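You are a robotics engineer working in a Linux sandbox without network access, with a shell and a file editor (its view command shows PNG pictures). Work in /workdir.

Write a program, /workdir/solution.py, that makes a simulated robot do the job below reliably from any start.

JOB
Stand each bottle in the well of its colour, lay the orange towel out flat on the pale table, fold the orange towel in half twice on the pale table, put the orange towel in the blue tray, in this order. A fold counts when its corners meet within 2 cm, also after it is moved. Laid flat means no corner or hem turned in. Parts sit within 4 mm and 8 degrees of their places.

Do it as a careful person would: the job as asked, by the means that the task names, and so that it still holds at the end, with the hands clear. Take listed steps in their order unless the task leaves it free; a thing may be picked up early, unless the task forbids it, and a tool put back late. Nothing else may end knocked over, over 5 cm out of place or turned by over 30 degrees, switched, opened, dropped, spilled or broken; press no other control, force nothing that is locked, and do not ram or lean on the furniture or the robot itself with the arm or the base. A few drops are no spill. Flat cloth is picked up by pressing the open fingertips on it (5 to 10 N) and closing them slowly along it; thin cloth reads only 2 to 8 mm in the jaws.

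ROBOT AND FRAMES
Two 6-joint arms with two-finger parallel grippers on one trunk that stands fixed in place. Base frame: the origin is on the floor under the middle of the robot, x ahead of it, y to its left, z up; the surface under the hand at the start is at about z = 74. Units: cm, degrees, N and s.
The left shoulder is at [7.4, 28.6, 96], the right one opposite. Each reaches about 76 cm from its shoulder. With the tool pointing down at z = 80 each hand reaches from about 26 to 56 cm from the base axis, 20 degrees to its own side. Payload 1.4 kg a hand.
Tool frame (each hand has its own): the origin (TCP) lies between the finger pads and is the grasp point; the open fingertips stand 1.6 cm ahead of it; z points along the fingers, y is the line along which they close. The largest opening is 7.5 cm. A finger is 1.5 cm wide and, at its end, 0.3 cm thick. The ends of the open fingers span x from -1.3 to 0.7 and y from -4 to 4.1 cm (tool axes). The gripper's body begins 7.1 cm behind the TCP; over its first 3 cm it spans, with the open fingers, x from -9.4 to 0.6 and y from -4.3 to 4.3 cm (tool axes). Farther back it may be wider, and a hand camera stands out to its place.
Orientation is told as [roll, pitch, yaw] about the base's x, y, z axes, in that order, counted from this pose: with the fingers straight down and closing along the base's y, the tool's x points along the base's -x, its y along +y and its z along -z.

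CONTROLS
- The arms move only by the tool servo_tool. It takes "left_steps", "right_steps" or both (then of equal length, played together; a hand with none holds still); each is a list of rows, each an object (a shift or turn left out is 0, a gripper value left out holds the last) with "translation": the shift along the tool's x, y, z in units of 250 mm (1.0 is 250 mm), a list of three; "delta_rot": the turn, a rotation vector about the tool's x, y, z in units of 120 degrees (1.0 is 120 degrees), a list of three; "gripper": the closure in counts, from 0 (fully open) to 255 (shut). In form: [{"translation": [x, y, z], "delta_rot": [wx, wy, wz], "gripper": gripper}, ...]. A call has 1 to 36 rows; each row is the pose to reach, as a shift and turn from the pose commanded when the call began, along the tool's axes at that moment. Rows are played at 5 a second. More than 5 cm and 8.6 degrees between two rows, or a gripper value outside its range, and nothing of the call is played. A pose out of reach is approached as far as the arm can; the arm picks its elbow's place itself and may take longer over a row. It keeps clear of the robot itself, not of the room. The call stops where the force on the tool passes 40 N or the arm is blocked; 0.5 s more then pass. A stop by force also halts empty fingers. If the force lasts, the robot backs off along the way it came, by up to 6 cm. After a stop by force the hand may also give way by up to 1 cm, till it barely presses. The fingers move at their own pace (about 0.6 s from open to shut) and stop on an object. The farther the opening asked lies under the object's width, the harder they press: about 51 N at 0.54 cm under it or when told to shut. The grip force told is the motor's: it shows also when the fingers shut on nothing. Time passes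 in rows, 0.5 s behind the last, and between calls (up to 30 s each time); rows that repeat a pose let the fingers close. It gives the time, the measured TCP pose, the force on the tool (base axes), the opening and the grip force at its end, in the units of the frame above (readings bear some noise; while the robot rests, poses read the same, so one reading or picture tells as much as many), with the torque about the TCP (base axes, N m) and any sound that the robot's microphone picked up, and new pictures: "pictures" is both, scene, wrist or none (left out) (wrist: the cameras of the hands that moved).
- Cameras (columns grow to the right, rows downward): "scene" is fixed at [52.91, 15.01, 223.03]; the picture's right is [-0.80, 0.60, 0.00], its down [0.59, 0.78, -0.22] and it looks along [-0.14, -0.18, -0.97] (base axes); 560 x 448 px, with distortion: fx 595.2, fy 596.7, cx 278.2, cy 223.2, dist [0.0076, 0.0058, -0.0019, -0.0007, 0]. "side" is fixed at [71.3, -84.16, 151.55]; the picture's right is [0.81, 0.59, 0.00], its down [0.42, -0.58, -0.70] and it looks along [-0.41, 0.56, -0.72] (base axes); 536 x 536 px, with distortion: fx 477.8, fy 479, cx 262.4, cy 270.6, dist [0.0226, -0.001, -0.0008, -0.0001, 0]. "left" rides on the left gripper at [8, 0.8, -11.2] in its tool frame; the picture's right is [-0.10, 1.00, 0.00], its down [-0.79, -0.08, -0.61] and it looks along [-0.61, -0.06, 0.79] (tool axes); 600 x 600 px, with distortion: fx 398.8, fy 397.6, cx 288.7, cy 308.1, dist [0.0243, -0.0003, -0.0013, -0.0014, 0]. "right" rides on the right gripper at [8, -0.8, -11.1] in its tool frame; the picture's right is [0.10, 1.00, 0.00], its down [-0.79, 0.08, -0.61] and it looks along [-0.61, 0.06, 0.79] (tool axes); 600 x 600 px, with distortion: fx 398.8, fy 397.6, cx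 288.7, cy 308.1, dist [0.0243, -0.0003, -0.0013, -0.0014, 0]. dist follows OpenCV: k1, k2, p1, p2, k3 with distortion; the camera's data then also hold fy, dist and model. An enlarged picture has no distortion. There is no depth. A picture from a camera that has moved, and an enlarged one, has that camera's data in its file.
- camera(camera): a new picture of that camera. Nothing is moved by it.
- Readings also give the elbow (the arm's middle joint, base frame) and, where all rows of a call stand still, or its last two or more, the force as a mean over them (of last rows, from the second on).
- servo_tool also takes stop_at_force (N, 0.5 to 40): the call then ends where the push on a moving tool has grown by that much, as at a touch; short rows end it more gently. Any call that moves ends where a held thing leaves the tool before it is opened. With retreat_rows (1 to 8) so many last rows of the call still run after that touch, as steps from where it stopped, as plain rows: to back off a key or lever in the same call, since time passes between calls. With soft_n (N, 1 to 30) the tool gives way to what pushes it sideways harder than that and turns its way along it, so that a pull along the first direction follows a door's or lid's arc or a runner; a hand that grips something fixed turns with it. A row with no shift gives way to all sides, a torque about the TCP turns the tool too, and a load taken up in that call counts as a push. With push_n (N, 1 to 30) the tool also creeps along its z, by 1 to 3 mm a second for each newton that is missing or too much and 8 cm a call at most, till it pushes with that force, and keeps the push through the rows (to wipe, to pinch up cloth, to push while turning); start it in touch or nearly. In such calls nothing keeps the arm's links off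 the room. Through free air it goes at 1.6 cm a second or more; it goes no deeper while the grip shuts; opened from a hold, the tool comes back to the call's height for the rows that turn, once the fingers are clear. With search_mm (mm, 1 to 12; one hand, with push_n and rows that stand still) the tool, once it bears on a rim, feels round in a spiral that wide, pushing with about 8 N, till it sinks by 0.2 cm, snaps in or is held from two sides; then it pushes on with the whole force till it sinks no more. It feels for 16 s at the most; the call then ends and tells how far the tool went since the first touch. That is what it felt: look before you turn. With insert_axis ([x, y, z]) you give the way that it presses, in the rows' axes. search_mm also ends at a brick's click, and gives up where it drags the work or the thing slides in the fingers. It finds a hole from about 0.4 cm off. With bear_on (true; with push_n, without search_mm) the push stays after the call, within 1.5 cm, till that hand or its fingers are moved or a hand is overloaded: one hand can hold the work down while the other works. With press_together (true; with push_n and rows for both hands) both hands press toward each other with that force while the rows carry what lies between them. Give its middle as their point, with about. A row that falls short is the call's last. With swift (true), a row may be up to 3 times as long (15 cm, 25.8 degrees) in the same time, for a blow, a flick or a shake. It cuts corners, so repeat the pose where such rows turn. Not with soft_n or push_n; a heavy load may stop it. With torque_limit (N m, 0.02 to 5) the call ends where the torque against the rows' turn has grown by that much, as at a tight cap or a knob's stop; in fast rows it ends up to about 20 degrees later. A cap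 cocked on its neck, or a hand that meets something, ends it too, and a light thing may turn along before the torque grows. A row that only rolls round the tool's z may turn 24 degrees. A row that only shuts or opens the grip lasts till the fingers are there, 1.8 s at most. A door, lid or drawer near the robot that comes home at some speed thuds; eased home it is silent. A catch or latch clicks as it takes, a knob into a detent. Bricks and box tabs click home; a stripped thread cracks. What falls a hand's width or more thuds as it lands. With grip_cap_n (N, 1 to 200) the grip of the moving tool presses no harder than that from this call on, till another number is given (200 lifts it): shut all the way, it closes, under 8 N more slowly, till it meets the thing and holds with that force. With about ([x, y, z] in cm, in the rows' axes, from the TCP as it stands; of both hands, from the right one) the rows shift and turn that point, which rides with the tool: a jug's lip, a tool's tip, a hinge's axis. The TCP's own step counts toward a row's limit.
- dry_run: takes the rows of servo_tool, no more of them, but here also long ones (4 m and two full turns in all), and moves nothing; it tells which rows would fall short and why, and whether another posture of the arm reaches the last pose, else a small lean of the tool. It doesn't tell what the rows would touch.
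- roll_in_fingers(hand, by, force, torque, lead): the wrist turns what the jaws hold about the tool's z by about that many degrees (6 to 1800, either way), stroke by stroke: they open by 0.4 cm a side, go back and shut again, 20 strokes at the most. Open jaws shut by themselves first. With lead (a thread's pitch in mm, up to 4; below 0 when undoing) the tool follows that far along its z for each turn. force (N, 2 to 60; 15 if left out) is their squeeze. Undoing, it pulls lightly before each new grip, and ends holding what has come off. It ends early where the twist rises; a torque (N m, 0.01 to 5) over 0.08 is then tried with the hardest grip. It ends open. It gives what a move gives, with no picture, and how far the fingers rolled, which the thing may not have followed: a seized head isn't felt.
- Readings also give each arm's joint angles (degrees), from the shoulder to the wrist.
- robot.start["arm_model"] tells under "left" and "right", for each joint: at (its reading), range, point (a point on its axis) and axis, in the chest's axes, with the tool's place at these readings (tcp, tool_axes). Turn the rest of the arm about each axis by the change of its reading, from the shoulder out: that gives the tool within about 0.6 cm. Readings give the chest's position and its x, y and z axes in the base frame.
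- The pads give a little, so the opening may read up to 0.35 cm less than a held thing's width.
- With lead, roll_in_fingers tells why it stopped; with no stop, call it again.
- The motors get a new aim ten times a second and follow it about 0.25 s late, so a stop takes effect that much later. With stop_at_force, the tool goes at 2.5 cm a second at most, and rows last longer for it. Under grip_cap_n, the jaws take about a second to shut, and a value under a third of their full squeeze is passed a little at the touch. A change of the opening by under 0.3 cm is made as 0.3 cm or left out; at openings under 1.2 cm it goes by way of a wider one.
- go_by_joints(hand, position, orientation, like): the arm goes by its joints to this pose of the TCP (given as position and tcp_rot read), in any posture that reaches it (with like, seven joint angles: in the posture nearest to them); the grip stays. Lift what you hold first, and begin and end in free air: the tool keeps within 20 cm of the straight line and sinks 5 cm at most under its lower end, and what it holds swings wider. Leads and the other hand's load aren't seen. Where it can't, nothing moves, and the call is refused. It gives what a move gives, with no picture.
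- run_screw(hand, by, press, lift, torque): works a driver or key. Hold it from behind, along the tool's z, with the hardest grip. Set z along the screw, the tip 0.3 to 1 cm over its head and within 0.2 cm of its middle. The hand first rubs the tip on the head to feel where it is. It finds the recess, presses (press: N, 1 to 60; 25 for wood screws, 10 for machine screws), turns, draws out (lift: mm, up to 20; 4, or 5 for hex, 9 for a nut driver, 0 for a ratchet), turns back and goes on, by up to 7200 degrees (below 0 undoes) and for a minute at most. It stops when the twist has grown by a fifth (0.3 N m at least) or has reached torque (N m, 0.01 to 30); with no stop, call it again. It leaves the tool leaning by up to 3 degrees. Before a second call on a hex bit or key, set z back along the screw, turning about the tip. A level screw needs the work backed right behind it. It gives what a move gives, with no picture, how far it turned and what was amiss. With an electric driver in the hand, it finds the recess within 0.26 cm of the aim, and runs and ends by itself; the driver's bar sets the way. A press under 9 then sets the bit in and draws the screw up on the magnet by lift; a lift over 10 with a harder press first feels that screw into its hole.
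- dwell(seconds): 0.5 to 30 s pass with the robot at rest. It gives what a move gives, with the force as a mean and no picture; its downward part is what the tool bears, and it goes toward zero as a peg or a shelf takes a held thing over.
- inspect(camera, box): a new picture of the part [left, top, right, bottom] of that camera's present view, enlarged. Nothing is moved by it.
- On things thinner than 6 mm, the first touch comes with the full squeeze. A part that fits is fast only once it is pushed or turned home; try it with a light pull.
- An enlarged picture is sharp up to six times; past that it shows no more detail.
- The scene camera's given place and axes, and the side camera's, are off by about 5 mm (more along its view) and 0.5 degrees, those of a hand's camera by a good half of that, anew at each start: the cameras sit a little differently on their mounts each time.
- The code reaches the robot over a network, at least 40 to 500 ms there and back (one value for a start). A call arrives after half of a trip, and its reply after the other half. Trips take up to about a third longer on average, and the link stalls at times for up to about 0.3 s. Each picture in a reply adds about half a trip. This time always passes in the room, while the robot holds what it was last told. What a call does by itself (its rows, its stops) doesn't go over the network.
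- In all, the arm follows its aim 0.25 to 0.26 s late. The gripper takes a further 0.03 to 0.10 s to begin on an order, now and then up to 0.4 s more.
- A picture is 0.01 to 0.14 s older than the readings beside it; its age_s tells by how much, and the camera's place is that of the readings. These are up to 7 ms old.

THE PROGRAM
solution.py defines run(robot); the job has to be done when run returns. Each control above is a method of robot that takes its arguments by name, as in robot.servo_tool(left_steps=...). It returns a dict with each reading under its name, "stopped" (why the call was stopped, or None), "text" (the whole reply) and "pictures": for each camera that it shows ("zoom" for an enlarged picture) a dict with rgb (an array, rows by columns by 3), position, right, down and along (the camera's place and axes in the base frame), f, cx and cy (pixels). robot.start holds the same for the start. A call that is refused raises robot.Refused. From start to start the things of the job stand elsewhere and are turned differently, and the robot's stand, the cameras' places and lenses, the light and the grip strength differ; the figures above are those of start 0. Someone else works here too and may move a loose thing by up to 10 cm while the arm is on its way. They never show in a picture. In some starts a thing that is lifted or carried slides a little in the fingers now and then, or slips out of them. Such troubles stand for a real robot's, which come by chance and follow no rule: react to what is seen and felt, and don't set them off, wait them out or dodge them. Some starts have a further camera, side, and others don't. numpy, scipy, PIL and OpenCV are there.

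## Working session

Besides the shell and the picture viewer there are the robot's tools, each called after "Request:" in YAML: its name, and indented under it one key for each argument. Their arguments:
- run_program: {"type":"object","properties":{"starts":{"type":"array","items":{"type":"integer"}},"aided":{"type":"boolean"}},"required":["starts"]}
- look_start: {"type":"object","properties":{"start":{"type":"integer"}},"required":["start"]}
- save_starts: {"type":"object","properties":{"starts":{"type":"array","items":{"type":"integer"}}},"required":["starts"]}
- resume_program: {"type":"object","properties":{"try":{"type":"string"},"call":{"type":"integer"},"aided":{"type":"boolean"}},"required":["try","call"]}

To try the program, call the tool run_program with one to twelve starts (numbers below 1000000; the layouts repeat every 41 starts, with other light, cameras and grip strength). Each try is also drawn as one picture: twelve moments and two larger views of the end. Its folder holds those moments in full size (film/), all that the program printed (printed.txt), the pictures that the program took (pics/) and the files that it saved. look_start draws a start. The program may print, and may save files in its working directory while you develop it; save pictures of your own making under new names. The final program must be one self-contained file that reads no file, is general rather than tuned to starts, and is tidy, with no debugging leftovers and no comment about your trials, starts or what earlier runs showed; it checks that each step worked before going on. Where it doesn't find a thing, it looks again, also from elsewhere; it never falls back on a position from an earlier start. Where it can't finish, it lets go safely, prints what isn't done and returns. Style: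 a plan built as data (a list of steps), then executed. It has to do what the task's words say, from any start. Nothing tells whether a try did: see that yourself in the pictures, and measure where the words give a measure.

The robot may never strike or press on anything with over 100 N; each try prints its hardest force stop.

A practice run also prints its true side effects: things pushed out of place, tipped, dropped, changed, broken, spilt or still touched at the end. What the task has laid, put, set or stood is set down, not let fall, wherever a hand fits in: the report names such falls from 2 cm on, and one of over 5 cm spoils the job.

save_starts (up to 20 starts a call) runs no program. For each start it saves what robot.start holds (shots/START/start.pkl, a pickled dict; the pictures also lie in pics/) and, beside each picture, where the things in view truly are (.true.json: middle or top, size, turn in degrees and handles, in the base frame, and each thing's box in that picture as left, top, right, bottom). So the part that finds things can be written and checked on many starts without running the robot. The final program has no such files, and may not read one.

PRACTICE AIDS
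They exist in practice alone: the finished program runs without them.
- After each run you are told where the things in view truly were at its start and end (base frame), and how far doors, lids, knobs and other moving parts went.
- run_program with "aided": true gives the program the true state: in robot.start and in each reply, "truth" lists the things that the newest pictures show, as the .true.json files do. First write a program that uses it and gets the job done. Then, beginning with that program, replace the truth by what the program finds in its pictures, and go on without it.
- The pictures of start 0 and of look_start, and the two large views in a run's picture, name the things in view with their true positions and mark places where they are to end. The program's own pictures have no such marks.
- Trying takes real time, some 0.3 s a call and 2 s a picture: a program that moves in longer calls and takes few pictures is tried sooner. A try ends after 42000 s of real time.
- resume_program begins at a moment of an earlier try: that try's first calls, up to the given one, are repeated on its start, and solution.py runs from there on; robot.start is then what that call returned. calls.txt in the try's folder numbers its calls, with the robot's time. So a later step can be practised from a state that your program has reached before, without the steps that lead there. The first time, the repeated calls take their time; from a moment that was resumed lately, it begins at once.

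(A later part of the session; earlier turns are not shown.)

View /workdir/viz/b.jpg

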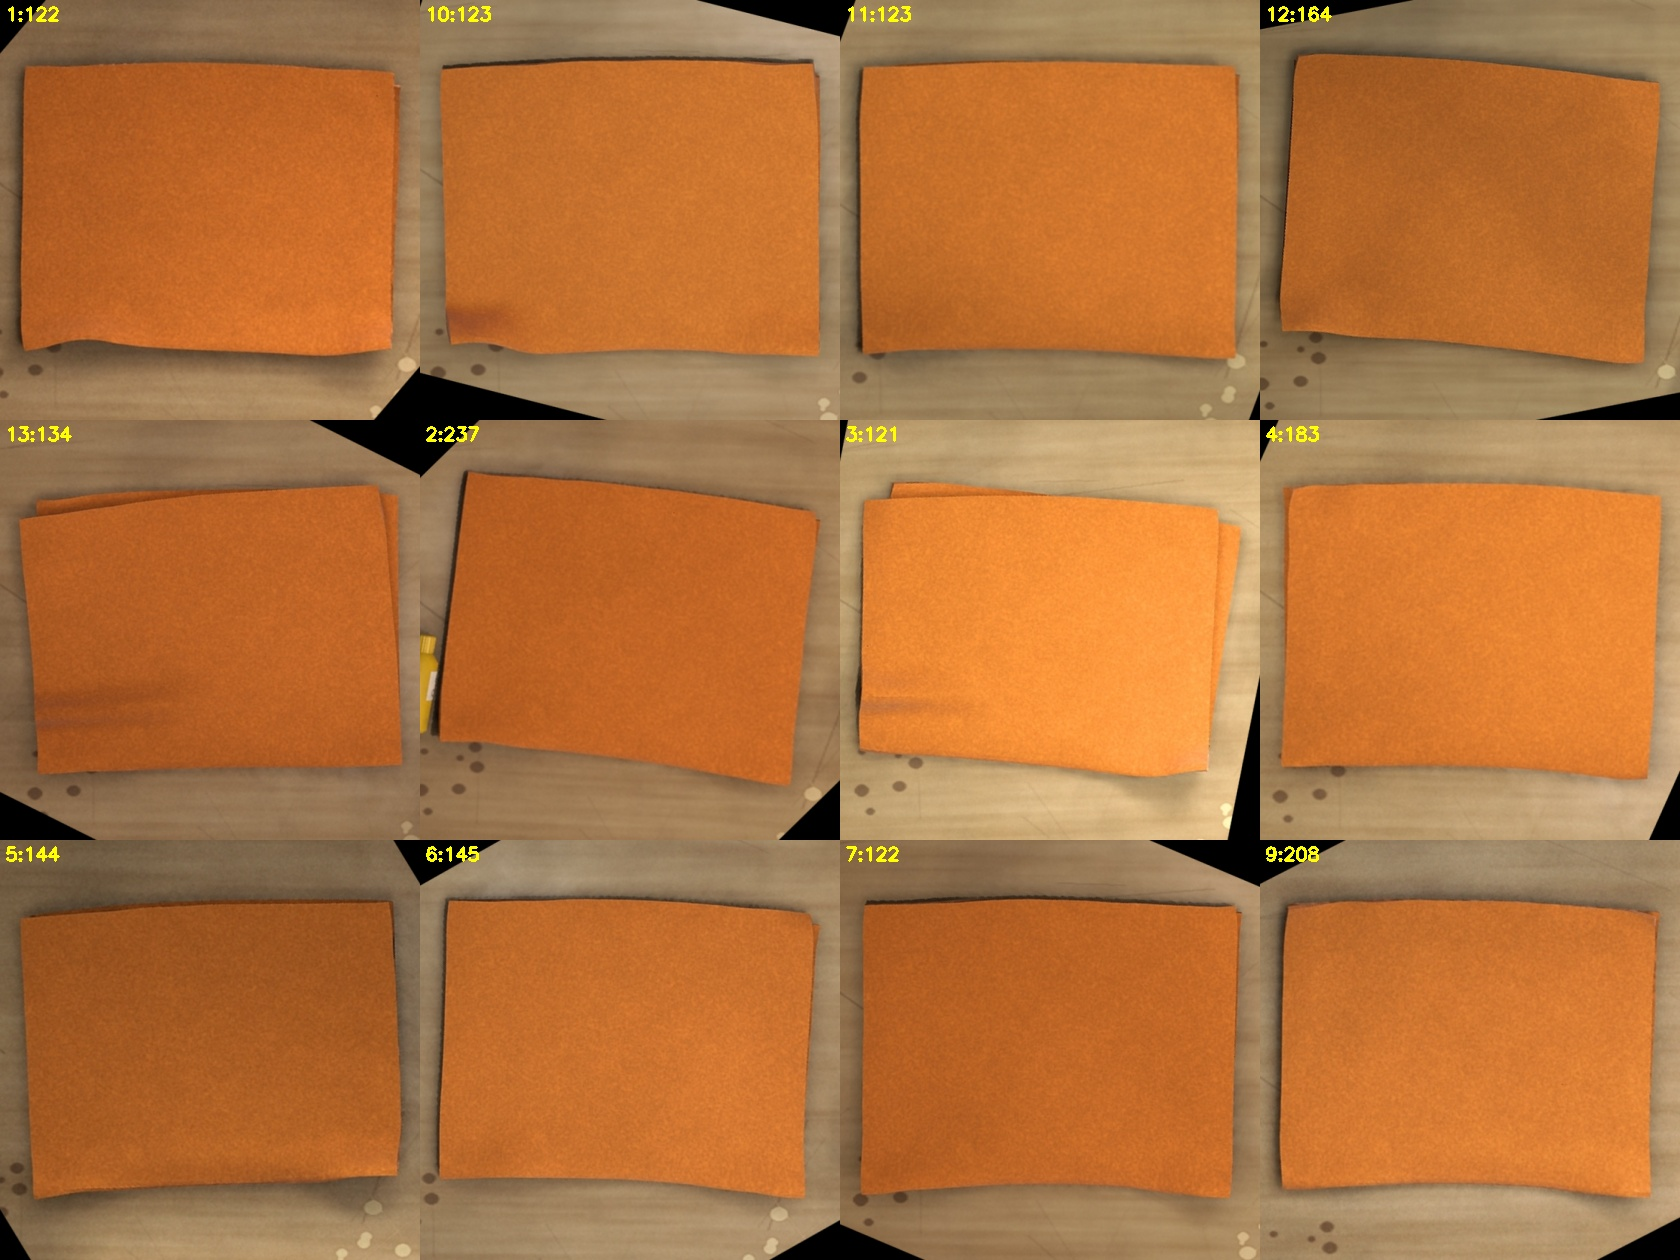

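View /workdir/viz/a.jpg

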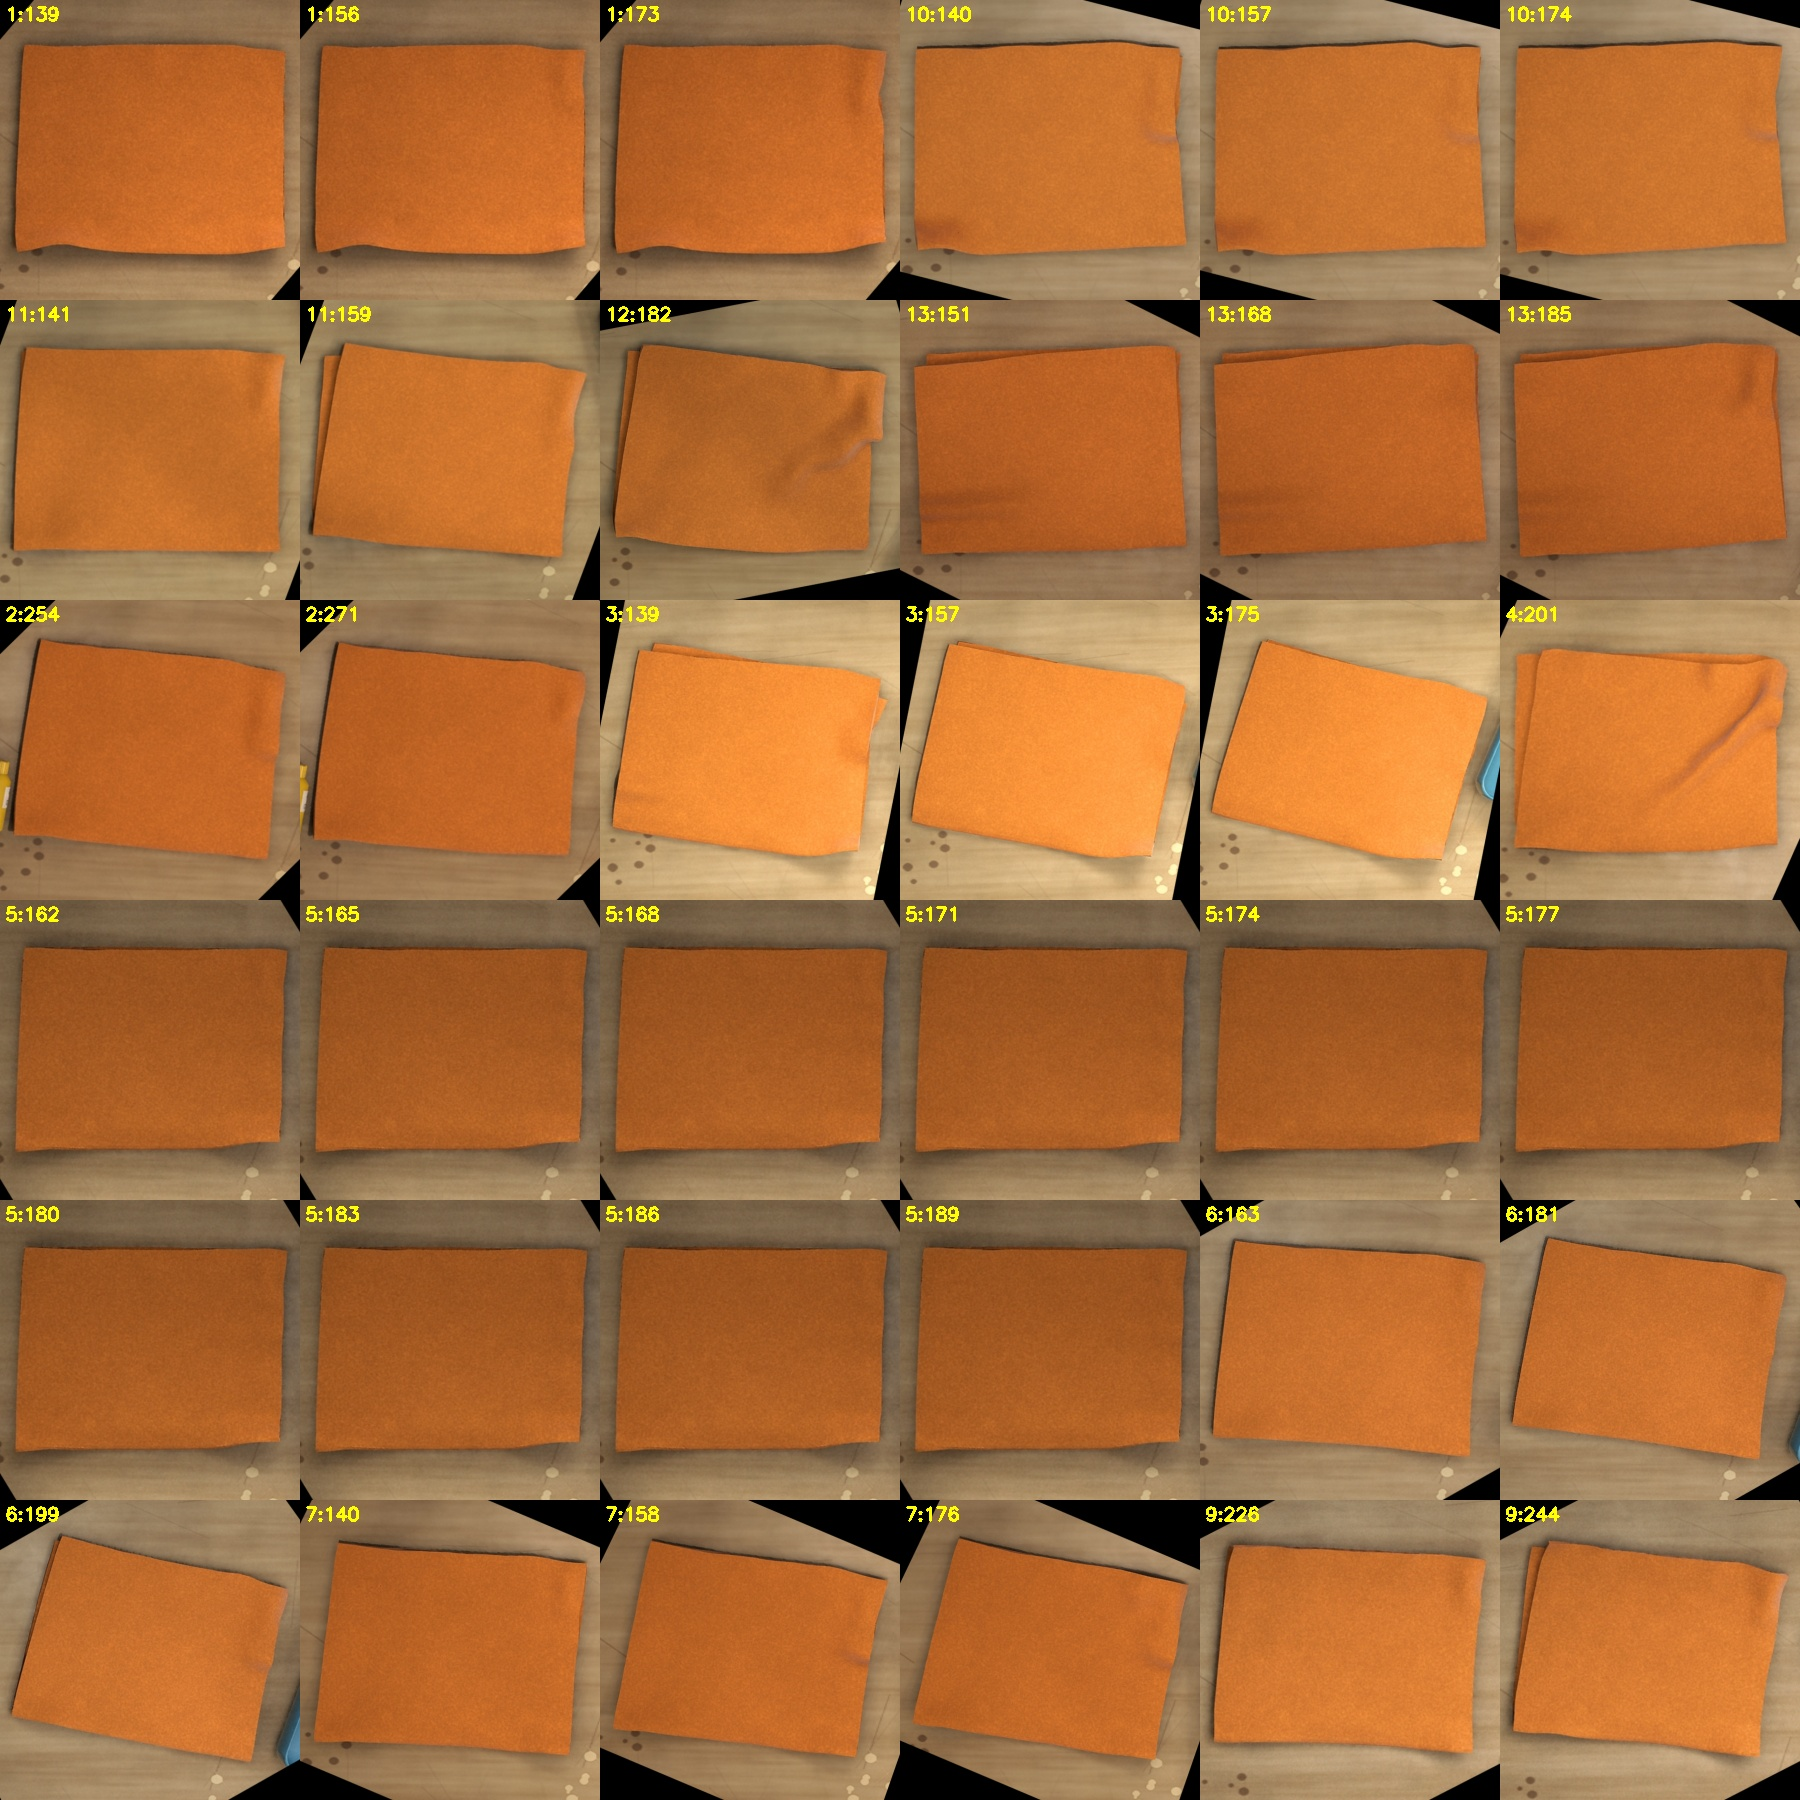

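```bash
cd /workdir
for r in 066 067; do python3 dev/f9.py $r | cut -c1-150; done; grep -A1 TOWEL runs/070_start5/log.txt | sed -n '1,60p' | cut -c1-200 | grep -B1 -A1 -E '\[(11[0-9]|14[0-9]) '
```

```text
066_start0  (80, 70)
066_start1  (80, 70)
    half  a12 0.4 b12 0.3 | a34 0.6 b34(unfolded) -0.5
    [155 295s] [ 0.3  0.4  0.6] [ 0.2  0.4  1.6] [-0.3 -1.3  2.0]  12 0.5 34 1.8 23 0.1 14 1.3 |0.4 1.8 sides [ 22.3  14.9  22.6  13.9]  STEP fold the
    [198 363s] [ 1.0  0.0  0.4] [ 1.7 -0.2  1.4] [ 1.6 -2.8  1.7]  12 1.0 34 2.5 23 0.7 14 3.2 |1.7 2.8 sides [ 14.8  22.9  14.1  21.8]  STEP put the 
066_start11  (85, 80)
    half  a12 0.4 b12 0.4 | a34 -0.7 b34(unfolded) 0.7
    [156 281s] [ 0.2  0.5  0.6] [-0.8 -0.8  2.2] [-0.4  0.4  1.9]  12 0.5 34 1.3 23 1.6 14 0.6 |1.1 0.6 sides [ 22.3  14.8  22.6  13.9]  STEP fold the
    [197 346s] [ 0.2  0.4  0.6] [-0.1 -1.6  1.8] [ 0.1  0.3  1.9]  12 0.4 34 1.9 23 2.0 14 0.3 |1.6 0.1 sides [ 15.1  22.1  14.3  22.0]  STEP put the 
066_start13  (70, 70)
    half  a12 0.4 b12 -0.2 | a34 0.7 b34(unfolded) 0.0
    eased a12 0.3 b12 -0.1 | a34 1.8 b34(unfolded) -0.4   moved [-0.1  0.1  0.0] [ 0.0  0.2  0.0] [ 0.4 -0.1 -0.4] [ 0.0  1.0  0.1]
    half  a12 0.3 b12 -0.1 | a34 -1.8 b34(unfolded) 0.4
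    eased a12 0.3 b12 -0.1 | a34 -1.8 b34(unfolded) 0.4   moved [ 0.0  0.0  0.0] [ 0.0  0.0  0.0] [ 0.0  0.0  0.0] [ 0.0  0.0  0.0]
    half  a12 0.3 b12 -0.1 | a34 -1.8 b34(unfolded) 0.4
    eased a12 0.3 b12 -0.2 | a34 -1.7 b34(unfolded) 0.4   moved [ 0.0  0.0  0.0] [-0.1  0.0  0.0] [ 0.0 -0.2  0.0] [ 0.0 -0.1  0.0]
    half  a12 0.3 b12 -0.2 | a34 -1.7 b34(unfolded) 0.4
    eased a12 0.4 b12 -0.1 | a34 -1.8 b34(unfolded) 0.2   moved [-0.2  0.3  0.0] [-0.1  0.2  0.0] [-0.3  0.0 -0.5] [-0.5 -0.1 -0.4]
    half  a12 0.4 b12 -0.1 | a34 -1.8 b34(unfolded) 0.2
    eased a12 0.4 b12 -0.2 | a34 -0.8 b34(unfolded) -0.2   moved [-0.1  0.1  0.0] [-0.2  0.1  0.1] [-0.1  0.5  0.1] [-0.5  1.5  0.7]
    half  a12 0.4 b12 -0.2 | a34 0.8 b34(unfolded) 0.2
    [233 386s] [ 0.4 -0.2  0.5] [ 0.3  0.7  2.1] [-0.4 -4.7  1.8]  12 0.4 34 5.5 23 0.9 14 4.7 |0.8 4.6 sides [ 21.5  17.0  21.9  14.1]  STEP fold the
066_start14  (70, 70)
066_start16  (85, 80)
    half  a12 0.3 b12 0.7 | a34 0.6 b34(unfolded) -0.5
    [211 436s] [ 0.2  0.6  0.6] [-0.3  0.8  1.9] [-0.3 -0.6  2.3]  12 0.6 34 1.4 23 0.5 14 0.7 |0.9 1.3 sides [ 22.3  15.1  22.4  13.4]  STEP fold the
066_start2  (85, 80)
    half  a12 0.4 b12 0.4 | a34 0.5 b34(unfolded) -0.4
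    eased a12 0.3 b12 0.5 | a34 0.6 b34(unfolded) -0.2   moved [-0.5 -0.1  0.0] [-0.4  0.0  0.0] [-0.2  1.0 -0.2] [ 0.0  1.1  0.0]
    half  a12 0.3 b12 0.5 | a34 0.6 b34(unfolded) -0.2
    [181 302s] [ 0.3  0.5  0.6] [-0.1  0.8  2.0] [-1.4 -1.0  2.3]  12 0.6 34 2.1 23 0.5 14 1.7 |0.8 2.2 sides [ 22.4  14.6  22.8  13.9]  STEP fold the
    [222 368s] [ 3.5  0.5 -0.1] [ 5.0 -0.8  1.2] [ 4.9 -3.2  2.0]  12 3.5 34 2.3 23 2.0 14 5.8 |5.1 3.9 sides [ 13.5  22.0  14.6  21.7]  STEP put the 
066_start3  (80, 70)
    half  a12 0.7 b12 -0.5 | a34 0.7 b34(unfolded) 0.0
    [211 398s] [ 0.7 -0.2  1.3] [ 0.1  0.3  1.6] [-0.5 -1.8  2.2]  12 0.8 34 2.2 23 0.8 14 1.8 |0.3 2.0 sides [ 21.7  15.2  22.1  13.7]  STEP fold the
    [252 464s] [ 2.8 -0.1  0.6] [ 2.7  0.2  1.3] [ 2.9 -3.1  1.9]  12 2.8 34 3.3 23 0.3 14 4.3 |2.7 3.0 sides [ 15.5  21.9  14.6  21.4]  STEP put the 
066_start4  (80, 70)
    half  a12 -0.4 b12 0.3 | a34 0.8 b34(unfolded) -0.5
    [207 375s] [-0.4  0.3  0.5] [ 0.0  0.0  2.0] [-0.0 -2.1  2.6]  12 0.5 34 2.1 23 0.5 14 2.1 |0.0 2.4 sides [ 22.0  15.0  22.3  14.2]  STEP fold the
    [248 435s] [ 0.6  0.1  0.5] [ 2.1 -0.5  1.2] [ 2.7 -3.2  2.2]  12 0.6 34 2.7 23 1.6 14 4.2 |2.2 3.9 sides [ 14.1  21.7  14.6  22.1]  STEP put the 
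066_start5  (85, 80)
    half  a12 0.6 b12 0.6 | a34 0.8 b34(unfolded) -0.9
    [166 336s] [ 0.6  0.5  0.5] [-0.4  1.8  2.2] [-1.4 -0.4  2.2]  12 0.8 34 2.4 23 1.6 14 1.5 |1.8 2.2 sides [ 21.5  15.8  21.1  14.3]  STEP fold the
    [208 408s] [ 3.7 -0.5  0.0] [ 3.8 -0.2  1.6] [ 3.3 -2.7  1.8]  12 3.7 34 2.6 23 0.3 14 4.3 |3.8 2.3 sides [ 14.7  23.1  13.0  21.6]  STEP put the 
    [217 426s] [ 3.7 -0.5  0.0] [ 3.9 -0.2  1.6] [ 3.3 -2.7  1.8]  12 3.7 34 2.6 23 0.4 14 4.3 |3.9 2.2 sides [ 14.7  23.6  13.1  21.8]  STEP put the 
066_start8  (70, 70)
    half  a12 0.6 b12 0.0 | a34 0.1 b34(unfolded) -0.1
    [188 320s] [ 0.5  0.1  0.6] [ 0.6  0.4  2.2] [ 0.6 -1.4  2.0]  12 0.5 34 1.8 23 0.3 14 1.5 |0.7 1.5 sides [ 22.7  14.9  23.3  13.8]  STEP fold the
    [232 381s] [ 0.9 -0.0  0.6] [ 1.2  0.2  2.0] [ 1.6 -2.5  1.8]  12 0.9 34 2.7 23 0.4 14 3.0 |1.3 2.6 sides [ 15.4  22.9  14.1  22.0]  STEP put the 
    [241 396s] [ 0.8 -0.1  0.6] [ 1.2  0.1  2.0] [ 1.6 -2.6  1.8]  12 0.8 34 2.7 23 0.4 14 3.1 |1.2 2.6 sides [ 15.6  23.2  14.1  22.1]  STEP put the 
066_start9  (70, 70)
    half  a12 0.6 b12 0.2 | a34 0.5 b34(unfolded) -0.2
    [186 374s] [ 0.6  0.2  0.6] [ 0.2  0.6  1.6] [-0.3 -1.5  3.3]  12 0.6 34 2.2 23 0.6 14 1.5 |0.6 1.9 sides [ 22.2  14.8  22.6  13.9]  STEP fold the
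    [228 443s] [ 1.9  0.0  0.3] [ 1.9  0.2  1.3] [ 2.3 -3.6  2.2]  12 1.9 34 3.7 23 0.1 14 4.3 |1.9 3.6 sides [ 15.5  22.2  13.6  21.8]  STEP put the 
067_start1  {'peel': 15, 'bite': 2.0, 'high': 9, 'tilt': 10}
    half  a12 0.7 b12 0.5 | a34 0.7 b34(unfolded) -0.8
    [155 296s] [ 0.7  0.6  0.6] [ 0.4  0.9  1.8] [-0.8 -1.4  2.2]  12 0.9 34 2.6 23 0.4 14 1.6 |1.0 2.5 sides [ 21.9  15.2  22.4  14.1]  STEP fold the
    [179 332s] [ 0.3  0.8  0.6] [ 0.5  0.9  1.8] [-0.7 -1.9  2.1]  12 0.9 34 3.0 23 0.2 14 2.0 |1.0 2.8 sides [ 13.6  20.6  15.4  22.5]  STEP put the 
    [191 350s] [ 0.4  0.7  0.6] [ 0.5  0.8  1.8] [-0.7 -1.9  2.1]  12 0.8 34 3.0 23 0.1 14 2.0 |0.9 2.8 sides [ 13.9  20.5  15.4  22.3]  pat 2.2 None 
    [202 368s] [ 0.3  0.7  0.6] [ 0.4  0.7  1.7] [-0.5 -2.0  2.2]  12 0.7 34 2.8 23 0.1 14 2.0 |0.8 2.7 sides [ 13.8  20.6  15.6  21.9]  pat 5.12 14.6
    [212 384s] [ 0.3  0.7  0.6] [ 0.4  0.7  1.7] [-0.5 -1.9  2.2]  12 0.8 34 2.7 23 0.1 14 2.0 |0.8 2.7 sides [ 13.8  20.8  15.6  22.1]  pat 2.44 13.6
067_start10  {'peel': 20, 'bite': 3.0, 'high': 9, 'tilt': 10}
    half  a12 0.9 b12 0.3 | a34 0.7 b34(unfolded) -0.3
    [171 322s] [ 0.8  0.3  0.5] [ 0.4  0.2  2.5] [-0.1 -1.5  1.9]  12 0.9 34 1.8 23 0.4 14 1.5 |0.4 2.0 sides [ 21.7  15.0  22.4  14.1]  STEP fold the
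    [192 355s] [ 0.9  0.2  0.5] [ 1.5 -1.3  2.1] [ 0.5 -3.3  2.0]  12 0.9 34 2.3 23 1.6 14 3.3 |2.0 3.5 sides [ 13.7  19.8  15.7  22.3]  STEP put the 
    [203 371s] [ 0.9  0.1  0.7] [ 1.7 -1.0  2.1] [ 0.7 -3.1  2.0]  12 0.9 34 2.3 23 1.3 14 3.1 |1.9 3.1 sides [ 13.6  20.2  15.2  22.1]  pat 2.2 None 
067_start11  {'peel': 20, 'bite': 2.5, 'high': 7.3, 'tilt': 10}
    half  a12 0.4 b12 0.2 | a34 0.5 b34(unfolded) -0.5
    [156 283s] [ 0.4  0.2  0.6] [ 0.4 -0.2  1.7] [ 0.3 -1.5  1.8]  12 0.4 34 1.3 23 0.4 14 1.5 |0.4 1.7 sides [ 22.8  13.5  22.7  12.4]  STEP fold the
067_start13  {'peel': 23, 'bite': 3.0, 'high': 9, 'tilt': 10}
    half  a12 0.3 b12 0.3 | a34 0.9 b34(unfolded) -0.6
    [170 302s] [ 1.7  0.9  0.0] [ 1.8  3.9  0.1] [-18.1  -9.9   0.0]  12 1.9 34 24.2 23 3.0 14 20.6 |4.3 22.5 sides [ 22.7  15.3  22.4  13.6]  STEP fo
067_start16  {'peel': 15, 'bite': 2.0, 'high': 9, 'tilt': 10}
067_start2  {'peel': 15, 'bite': 2.5, 'high': 7.3, 'tilt': 10}
    half  a12 1.1 b12 -1.1 | a34 1.0 b34(unfolded) -1.1
    [169 281s] [ 1.0 -1.0  0.1] [ 0.8  1.0  1.5] [-0.3 -1.3  1.7]  12 1.4 34 2.5 23 2.0 14 1.3 |1.3 1.3 sides [ 22.6  15.6  22.6  14.1]  STEP fold the
    [190 307s] [ 1.0 -0.6  0.1] [ 1.1  0.6  1.4] [ 0.1 -2.3  1.8]  12 1.2 34 3.0 23 1.2 14 2.3 |1.2 1.9 sides [ 13.9  20.8  15.4  22.3]  STEP put the 
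    [204 324s] [ 1.0 -0.7  0.1] [ 1.1  0.5  1.3] [ 0.1 -2.3  1.7]  12 1.2 34 3.0 23 1.2 14 2.3 |1.2 1.8 sides [ 13.8  21.0  15.2  22.3]  pat 2.2 None 
    [216 340s] [ 1.0 -0.6  0.0] [ 0.9  0.1  1.0] [ 0.9 -2.3  1.5]  12 1.2 34 2.4 23 0.7 14 2.5 |0.9 1.7 sides [ 14.0  21.2  15.1  22.2]  pat 6.58 14.6
067_start3  {'peel': 20, 'bite': 2.0, 'high': 9, 'tilt': 10}
    half  a12 1.2 b12 0.3 | a34 0.8 b34(unfolded) -0.1
    [156 293s] [ 1.0  0.4  0.6] [ 0.5  1.3  1.6] [-0.3 -0.8  2.2]  12 1.0 34 2.3 23 1.1 14 0.9 |1.4 1.7 sides [ 22.0  15.6  22.4  12.7]  STEP fold the
    [177 327s] [ 0.8  0.5  0.6] [ 0.3  1.5  1.6] [ 0.1 -1.5  2.0]  12 0.9 34 3.0 23 1.1 14 1.5 |1.5 2.1 sides [ 13.7  21.8  14.9  22.1]  STEP put the 
067_start4  {'peel': 23, 'bite': 2.0, 'high': 9, 'tilt': 10}
    half  a12 -1.0 b12 0.5 | a34 0.3 b34(unfolded) -0.8
    [237 431s] [-0.8  0.5  0.5] [-0.5  2.0  1.1] [-0.3 -0.5  2.4]  12 0.9 34 2.5 23 1.5 14 0.6 |2.1 1.1 sides [ 22.4  15.8  22.0  13.9]  STEP fold the
    [259 463s] [-0.4  0.6  0.5] [ 0.1  1.7  1.2] [ 0.2 -0.6  2.2]  12 0.8 34 2.3 23 1.2 14 0.6 |1.7 1.4 sides [ 14.0  21.1  15.7  21.6]  STEP put the 
    [273 482s] [-0.5  0.6  0.5] [ 0.1  1.8  1.2] [ 0.2 -0.6  2.2]  12 0.8 34 2.3 23 1.3 14 0.6 |1.8 1.4 sides [ 13.9  21.3  15.5  21.8]  pat 2.2 None 
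    [286 502s] [-0.5  0.6  0.5] [ 0.1  1.8  1.2] [ 0.2 -0.6  2.2]  12 0.8 34 2.3 23 1.3 14 0.6 |1.8 1.4 sides [ 13.5  21.4  15.7  22.2]  pat 6.68 14.6
    [298 520s] [-0.4  0.4  0.4] [-0.2  1.4  0.8] [ 0.5 -0.8  2.2]  12 0.5 34 2.3 23 1.1 14 0.9 |1.4 1.4 sides [ 13.4  21.9  15.4  21.9]  pat 8.0 13.6 
067_start5  {'peel': 23, 'bite': 2.5, 'high': 7.3, 'tilt': 10}
    half  a12 0.2 b12 0.0 | a34 0.4 b34(unfolded) -0.3
    [167 342s] [ 0.1  0.1  0.6] [ 0.2 -0.2  2.3] [-0.7 -1.7  1.9]  12 0.1 34 1.7 23 0.3 14 1.8 |0.3 2.0 sides [ 21.8  14.8  21.9  14.1]  STEP fold the
    [189 379s] [ 0.3  0.2  0.6] [ 0.9  0.3  2.0] [-0.1 -2.3  2.1]  12 0.4 34 2.8 23 0.6 14 2.3 |0.9 2.6 sides [ 13.8  20.4  15.6  22.8]  STEP put the 
    [200 397s] [ 0.2  0.1  0.6] [ 0.7  0.1  1.9] [ 0.2 -2.3  2.1]  12 0.2 34 2.5 23 0.5 14 2.3 |0.7 2.5 sides [ 13.8  20.8  15.1  22.6]  pat 2.2 None 
    [210 415s] [ 0.1  0.1  0.6] [ 0.5  0.1  1.9] [ 0.2 -2.3  2.1]  12 0.1 34 2.5 23 0.4 14 2.3 |0.5 2.5 sides [ 13.8  20.6  15.2  22.3]  pat 1.43 14.6
    [220 432s] [ 0.2  0.2  0.6] [ 0.5  0.0  1.9] [ 0.3 -2.3  2.1]  12 0.2 34 2.4 23 0.4 14 2.3 |0.5 2.5 sides [ 13.9  20.8  14.4  22.1]  pat 1.68 13.6
    [229 450s] [ 0.2  0.1  0.6] [ 0.5  0.0  1.9] [ 0.2 -2.4  2.1]  12 0.2 34 2.5 23 0.3 14 2.5 |0.5 2.5 sides [ 13.9  21.8  13.8  22.4]  STEP put the 
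067_start7  {'peel': 23, 'bite': 2.5, 'high': 7.3, 'tilt': 10}
    half  a12 0.5 b12 0.3 | a34 0.4 b34(unfolded) -0.6
    [153 296s] [ 0.4  0.3  0.9] [ 0.0  0.5  1.6] [-0.3 -1.6  2.2]  12 0.5 34 2.1 23 0.4 14 1.6 |0.5 2.0 sides [ 21.8  15.1  22.1  13.9]  STEP fold the
    [175 341s] [ 0.4  0.2  0.9] [-0.3 -0.2  1.8] [-1.3 -3.3  2.1]  12 0.4 34 3.2 23 0.8 14 3.5 |0.4 3.9 sides [ 15.0  20.3  16.1  21.9]  STEP put the 
    [187 358s] [ 0.2 -0.1  1.0] [-0.4 -0.3  1.7] [-1.2 -3.2  2.2]  12 0.2 34 3.1 23 0.6 14 3.4 |0.4 3.5 sides [ 15.1  20.5  15.4  21.8]  pat 2.2 None 
    [198 375s] [ 0.2 -0.2  1.1] [-0.3 -0.3  1.7] [-1.0 -3.2  2.2]  12 0.2 34 3.0 23 0.5 14 3.4 |0.4 3.3 sides [ 15.2  20.5  15.3  21.4]  pat 3.95 14.6
067_start8  {'peel': 15, 'bite': 3.0, 'high': 9, 'tilt': 10}
067_start9  {'peel': 20, 'bite': 3.0, 'high': 9, 'tilt': 10}
    half  a12 -0.3 b12 -1.0 | a34 0.9 b34(unfolded) 0.2
    [186 372s] [ 0.4 -0.5  1.1] [-0.5  1.0  1.0] [-1.5 -2.0  3.0]  12 0.6 34 3.2 23 1.7 14 2.5 |1.1 2.4 sides [ 22.0  15.5  21.9  13.4]  STEP fold the
    [201 395s] [ 0.3 -0.5  1.0] [-0.3  0.7  1.1] [-1.3 -2.3  2.9]  12 0.6 34 3.2 23 1.3 14 2.6 |0.8 2.4 sides [ 20.8  15.4  22.4  13.9]  STEP put the 
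    [221 429s] [ 0.6 -0.2  0.9] [ 0.1  0.7  1.2] [-1.1 -2.7  2.7]  12 0.6 34 3.6 23 1.1 14 2.9 |0.7 3.0 sides [ 12.1  21.0  14.8  21.8]  STEP put the 
    [232 445s] [ 0.5 -0.3  0.7] [ 0.2  0.6  1.0] [-0.7 -2.7  2.8]  12 0.6 34 3.4 23 0.9 14 2.8 |0.6 2.7 sides [ 12.9  20.4  15.4  21.8]  pat 2.2 None 
    [242 462s] [ 0.7 -0.5  0.7] [ 0.3  0.5  1.0] [-0.3 -2.8  2.8]  12 0.9 34 3.4 23 1.1 14 2.8 |0.6 2.5 sides [ 12.9  20.2  15.6  21.7]  pat 3.51 14.6
    [252 478s] [ 0.6 -0.5  0.7] [ 0.5  0.6  1.0] [-0.2 -2.7  2.8]  12 0.8 34 3.4 23 1.1 14 2.7 |0.8 2.4 sides [ 12.8  20.4  15.4  21.9]  pat 2.77 13.6
--
[119 249s] TOWEL area 1347.24 at [ 44.45 -18.18] 3.35 sides [28.62 45.03 29.55 44.94] ragged 0.62 flaws [0.6, 0.3, 0.3, 3.4]
[119 249s]       TRUE [ 22.8 -33.1  74.3  20.5  -4.5  74.3  65.6  -1.1  74.3  67.9 -30.6  74.3] top 75.1 open 1.0 gaps03,12,01,23 [45.17 45.23 28.69 29.59]
--
[144 295s] TOWEL area 666.87 at [ 43.65 -17.97] 2.9 sides [28.81 21.61 29.38 22.3 ] ragged 0.79 flaws [0.5, 0.2, 0.4, 0.4]
[144 295s]       TRUE [ 55.2 -31.4  74.5  53.5  -1.8  74.6  53.5  -1.9  75.2  55.1 -31.1  75. ] top 77.1 open 0.5 gaps03,12,01,23 [ 0.32  0.1  29.65 29.24]
--
```

```bash
cd /workdir && grep -n -A38 'def ease_top_layer' src_bak068/p8_towel.py; python3 dev/f9.py 068 | cut -c1-170; grep -h -E 'eased|\] ease' runs/068*/log.txt | cut -c1-150
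```

```text
556:def ease_top_layer(rig, room, corners):
557-    hand, obstacles, kind = "right", room.obstacles(), TUNE["ease"]
558-    far = edge_between(*corners[[3, 2]])
559-    if kind == 1:
560-        pinch, pull = Pinch(corners[2] + far.R @ [-4.6, 4.6, 2 * LAYER], bearing(far.R[:, 0]) + 135, 4.2, 0), 1.6
561-    else:
562-        pinch, pull = Pinch(corners[1:3].mean(0) + far.R @ [2.1, 2.0, 2 * LAYER], bearing(far.R[:, 0]), 4.2, 0), 0
563-    cost, poses = plan_pinches(rig, {hand: pinch}, obstacles, 3)
564-    dbg("ease", cost, yaw_of(poses[hand].R), poses[hand].R[:, 2])  #dbg
565-    if np.isinf(cost):
566-        raise Trouble("the towel's hem is out of reach")
567-    hover(rig, poses, obstacles, pinch.opening)
568-    confirm_towel(rig, room, hand, pinch.anchor + 0.8 * UP)
569-    descend(rig, hand, shifted(poses[hand], UP), 0.15)
570-    pinch_cloth(rig, {hand: pinch}, {hand: shifted(rig.arms[hand].aim, -UP)}, lift=1.2)
571-    dbg("eased", rig.arms[hand].opening, rig.arms[hand].tip); dbg_hold(rig, True)  #dbg
572-    aim = rig.arms[hand].aim
573-    if pull:
574-        rig.go(hand, shifted(aim, pull * far.R[:, 0]), speed=3)
575-        dbg("pulled", rig.arms[hand].tip); dbg_hold(rig)  #dbg
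576-    if kind == 3:
577-        rig.go(hand, shifted(aim, -1.5 * UP), speed=5, loaded=True)
578-        widths = np.arange(1.2, 2.9, 0.4)
579-        rig.move({hand: [shifted(aim, -1.5 * UP - (w - 0.5) / 2 * far.R[:, 0]) for w in widths]}, opening=widths, loaded=True)
580-        rig.go(hand, shifted(rig.arms[hand].aim, 3 * UP), speed=8)
581-        if PICS: rig.hand_view(hand)  #dbg
582-    else:
583-        let_go(rig, {hand: -heading(pinch.inward)}, obstacles)
584-    towel = room.towel
585-    survey_towel(rig, room, 2 * LAYER)
586-    if kind > 1:
587-        room.towel = towel
588-
589-
590-def quarter_towel(rig, room):
591-    """Lay the halved towel's near edge on its far one.
592-
593-    The hands turn about the line between them only, or the edge would go slack and ruck up.
594-    """
068_start1  {'ease': 1, 'stretch': 0.3, 'bite': 2.0, 'high': 12, 'aside': -0.5}
    half  a12 1.4 b12 -2.4 | a34 1.0 b34(unfolded) -2.1
    eased a12 2.7 b12 -2.3 | a34 0.9 b34(unfolded) -2.2   moved [ 0.8  1.4  0.3] [ 0.9  0.1 -0.1] [ 1.1 -0.4 -0.1] [ 1.0 -0.5  0.0]
    [184 337s] [ 2.5 -2.2  0.0] [ 2.7 -0.7  0.4] [ 1.6 -1.2  1.9]  12 3.3 34 1.2 23 1.5 14 1.9 |2.8 1.4 sides [ 22.4  14.6  22.4  13.3] 
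    [208 384s] [ 1.5 -2.7  0.5] [ 2.6 -0.4  0.6] [ 2.1 -1.8  1.9]  12 3.1 34 1.5 23 2.5 14 2.8 |2.6 1.1 sides [ 14.7  20.6  15.8  21.8]  STEP put the towel in 
068_start10  {'ease': 1, 'stretch': 0.9, 'bite': 2.0, 'high': 12, 'aside': -3.5}
068_start11  {'ease': 2, 'stretch': 0.9, 'bite': 2.0, 'high': 15, 'aside': -0.5}
    half  a12 0.2 b12 0.6 | a34 0.3 b34(unfolded) -0.6
    eased a12 0.3 b12 0.4 | a34 1.3 b34(unfolded) -3.5   moved [-0.6 -0.4  0.0] [-0.8 -0.5  0.0] [ 3.8 -1.6 -0.4] [ 0.9 -0.6  0.2]
    [167 292s] [ 0.3  0.4  1.0] [  1.0 -24.0   0.7] [ -1.5 -28.7   0.7]  12 0.5 34 5.3 23 24.4 14 28.7 |24.0 29.1 sides [ 19.6  29.1  23.0  29.1]  TROUBLE a layer of the
068_start12  {'ease': 3, 'stretch': 1.4, 'bite': 2.0, 'high': 15, 'aside': -0.5}
068_start13  {'ease': 1, 'stretch': 0.9, 'bite': 2.0, 'high': 12, 'aside': -0.5}
    half  a12 0.2 b12 0.4 | a34 1.2 b34(unfolded) -0.4
    eased a12 0.0 b12 0.3 | a34 1.2 b34(unfolded) -0.6   moved [ 0.7 -0.7  0.0] [ 0.6 -0.5  0.1] [ 1.4 -0.8  0.0] [ 1.2 -0.8  0.0]
    half  a12 0.0 b12 0.3 | a34 1.2 b34(unfolded) -0.6
    eased a12 0.3 b12 0.2 | a34 1.2 b34(unfolded) -0.6   moved [ 0.3 -0.5  0.0] [ 0.2 -0.8 -0.1] [ 0.6 -0.4  0.0] [ 0.6 -0.4  0.0]
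    half  a12 0.3 b12 0.2 | a34 1.2 b34(unfolded) -0.6
    eased a12 0.9 b12 -0.3 | a34 1.2 b34(unfolded) -0.6   moved [ 0.6 -0.1  0.0] [ 0.1 -0.7  0.0] [ 0.1 -0.1  0.0] [ 0.1 -0.1  0.0]
    half  a12 0.9 b12 -0.3 | a34 1.2 b34(unfolded) -0.6
    eased a12 1.0 b12 -0.9 | a34 1.1 b34(unfolded) -0.6   moved [ 0.7 -0.7  0.0] [ 0.1 -0.8  0.1] [ 0.7 -0.4  0.0] [ 0.7 -0.5  0.0]
068_start2  {'ease': 1, 'stretch': 1.4, 'bite': 2.0, 'high': 15, 'aside': -0.5}
    half  a12 0.3 b12 0.0 | a34 -0.7 b34(unfolded) -0.2
    eased a12 0.7 b12 -0.4 | a34 -0.7 b34(unfolded) 0.0   moved [ 0.8 -0.4  0.0] [ 0.4 -0.8 -0.2] [ 1.2 -0.8  0.0] [ 1.4 -0.8  0.0]
    half  a12 0.7 b12 -0.4 | a34 -0.7 b34(unfolded) 0.0
    eased a12 1.7 b12 -0.6 | a34 -0.6 b34(unfolded) -0.2   moved [ 0.5  1.1  0.1] [ 0.3  0.1  0.1] [ 0.4 -0.3  0.0] [ 0.2 -0.2  0.0]
    [198 312s] [ 1.6 -0.3  0.5] [ 1.3  0.9  2.1] [ 1.7 -1.3  2.0]  12 1.6 34 2.2 23 1.2 14 2.1 |1.5 1.0 sides [ 23.0  15.2  22.4  14.3] 
    [219 340s] [ 0.7  0.8  0.6] [ 0.8  1.7  1.7] [-1.1  0.3  1.7]  12 1.1 34 2.4 23 0.9 14 1.1 |1.9 1.9 sides [ 13.2  14.7  13.2  15.2]  STEP put the towel in 
068_start3  {'ease': 2, 'stretch': 1.4, 'bite': 2.0, 'high': 12, 'aside': -0.5}
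    half  a12 0.5 b12 0.6 | a34 -0.7 b34(unfolded) 0.7
    eased a12 0.5 b12 0.4 | a34 -0.5 b34(unfolded) 0.7   moved [-0.2 -0.4  0.0] [-0.4 -0.4  0.0] [ 3.2 -3.0  0.0] [ 3.2 -2.8  0.0]
    eased a12 0.4 b12 0.4 | a34 -0.7 b34(unfolded) 0.4   moved [ 0.0 -0.3  0.0] [-0.2 -0.2  0.0] [ 2.0 -2.3 -0.3] [ 1.7 -2.3  0.1]
068_start4  {'ease': 3, 'stretch': 0.9, 'bite': 2.0, 'high': 12, 'aside': -0.5}
    half  a12 -1.2 b12 -0.1 | a34 0.6 b34(unfolded) -0.6
    eased a12 -0.6 b12 -1.7 | a34 1.2 b34(unfolded) -2.7   moved [ 0.0 -0.2  0.0] [-1.6 -0.8  0.0] [ 3.3 -1.7 -0.1] [ 1.2 -1.1  0.4]
    [219 387s] [-0.4 -1.4  1.2] [ 2.2 -2.5  0.2] [ 1.3 -1.8  1.9]  12 1.5 34 1.2 23 2.9 14 2.2 |3.4 1.7 sides [ 22.3  14.2  22.3  13.5] 
    [241 429s] [-0.5 -0.3  1.3] [ 1.8 -1.3  0.4] [ 1.4 -2.1  1.2]  12 0.6 34 0.9 23 2.5 14 2.5 |2.2 2.6 sides [ 13.9  20.9  13.3  24.0]  STEP put the towel in 
068_start5  {'ease': 3, 'stretch': 1.4, 'bite': 2.0, 'high': 12, 'aside': -3.5}
    half  a12 -0.4 b12 -0.5 | a34 0.7 b34(unfolded) -0.5
    eased a12 -0.3 b12 -0.5 | a34 0.5 b34(unfolded) -0.6   moved [ 0.6  0.1  0.0] [ 0.6  0.0 -0.1] [ 4.1 -1.8 -0.2] [ 4.0 -2.0  0.0]
    eased a12 -0.4 b12 -0.5 | a34 0.7 b34(unfolded) -0.1   moved [ 0.7  0.2  0.0] [ 0.7  0.2 -0.1] [ 2.4 -1.5 -0.4] [ 2.8 -1.5  0.0]
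068_start6  {'ease': 2, 'stretch': 0.3, 'bite': 2.0, 'high': 12, 'aside': -3.5}
    half  a12 0.6 b12 -0.1 | a34 0.3 b34(unfolded) -0.1
    eased a12 0.6 b12 0.0 | a34 0.3 b34(unfolded) -0.3   moved [-0.6 -0.5  0.0] [-0.5 -0.5  0.0] [ 3.3 -2.1  0.0] [ 3.1 -2.1  0.0]
    eased a12 0.5 b12 0.0 | a34 1.0 b34(unfolded) 0.0   moved [-0.6 -0.5  0.0] [-0.5 -0.4  0.0] [ 2.4 -2.0  0.8] [ 2.5 -1.3  0.0]
068_start7  {'ease': 3, 'stretch': 0.3, 'bite': 2.0, 'high': 15, 'aside': -0.5}
    half  a12 -0.5 b12 1.2 | a34 0.9 b34(unfolded) -1.5
    eased a12 0.5 b12 0.0 | a34 1.3 b34(unfolded) -3.7   moved [ 0.0 -0.7 -0.1] [-1.2 -1.7  0.2] [ 3.0 -1.1 -0.1] [ 0.8 -0.7  0.0]
    [172 325s] [ 0.4  0.2  0.6] [ 1.7 -2.0  1.0] [-0.2 -1.6  2.5]  12 0.4 34 1.9 23 2.5 14 1.6 |2.6 1.9 sides [ 21.6  14.5  22.1  13.4] 
    [193 360s] [-0.1  2.1  0.1] [ 1.1 -1.1  1.2] [ 0.7 -1.4  2.2]  12 2.1 34 0.6 23 3.4 14 1.5 |1.6 3.6 sides [ 11.0  15.3  16.5  19.4]  STEP put the towel in 
068_start9  {'ease': 2, 'stretch': 0.3, 'bite': 2.0, 'high': 12, 'aside': -3.5}
    half  a12 0.5 b12 -0.6 | a34 1.3 b34(unfolded) 0.0
    eased a12 0.5 b12 -0.7 | a34 1.2 b34(unfolded) -0.3   moved [-0.4 -0.6  0.0] [-0.5 -0.6  0.0] [ 3.4 -2.3  0.1] [ 3.1 -2.4  0.0]
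    eased a12 0.5 b12 -0.7 | a34 0.6 b34(unfolded) 0.1   moved [-0.3 -0.4  0.0] [-0.4 -0.4  0.0] [ 2.2 -1.6  0.4] [ 2.3 -2.3  0.0]
[143 276s] ease 0.23 50.42 [ 0.13  0.16 -0.98]
[150 289s] eased 0.3 [ 52.57 -20.36  75.14]
[136 244s] ease 0.0 90.87 [ 0.  0. -1.]
[143 258s] eased 0.38 [ 43.82 -24.77  75.82]
[131 231s] ease 0.23 47.02 [ 0.14  0.15 -0.98]
[145 252s] ease 0.23 46.66 [ 0.14  0.15 -0.98]
[159 273s] ease 0.23 46.02 [ 0.14  0.15 -0.98]
[172 293s] ease 0.23 45.51 [ 0.15  0.15 -0.98]
[144 243s] ease 0.23 40.97 [ 0.16  0.14 -0.98]
[156 259s] ease 0.23 40.7 [ 0.16  0.14 -0.98]
[164 272s] eased 0.3 [ 52.84 -24.8   75.03]
[131 252s] ease 0.0 87.35 [ 0.  0. -1.]
[139 266s] eased 0.61 [ 43.56 -25.69  75.2 ]
[177 330s] ease 0.0 90.46 [ 0.  0. -1.]
[185 344s] eased 0.68 [ 42.82 -21.95  75.41]
[185 388s] ease 0.0 96.16 [ 0.  0. -1.]
[193 405s] eased 0.84 [ 44.46 -27.16  75.34]
[143 251s] ease 0.0 85.35 [ 0.  0. -1.]
[152 266s] eased 0.8 [ 43.04 -17.79  75.55]
[130 261s] ease 0.0 95.54 [ 0.  0. -1.]
[138 276s] eased 0.32 [ 43.2  -21.23  75.57]
[163 334s] ease 0.0 90.2 [ 0.  0. -1.]
[170 349s] eased 0.73 [ 43.14 -27.87  75.53]
```

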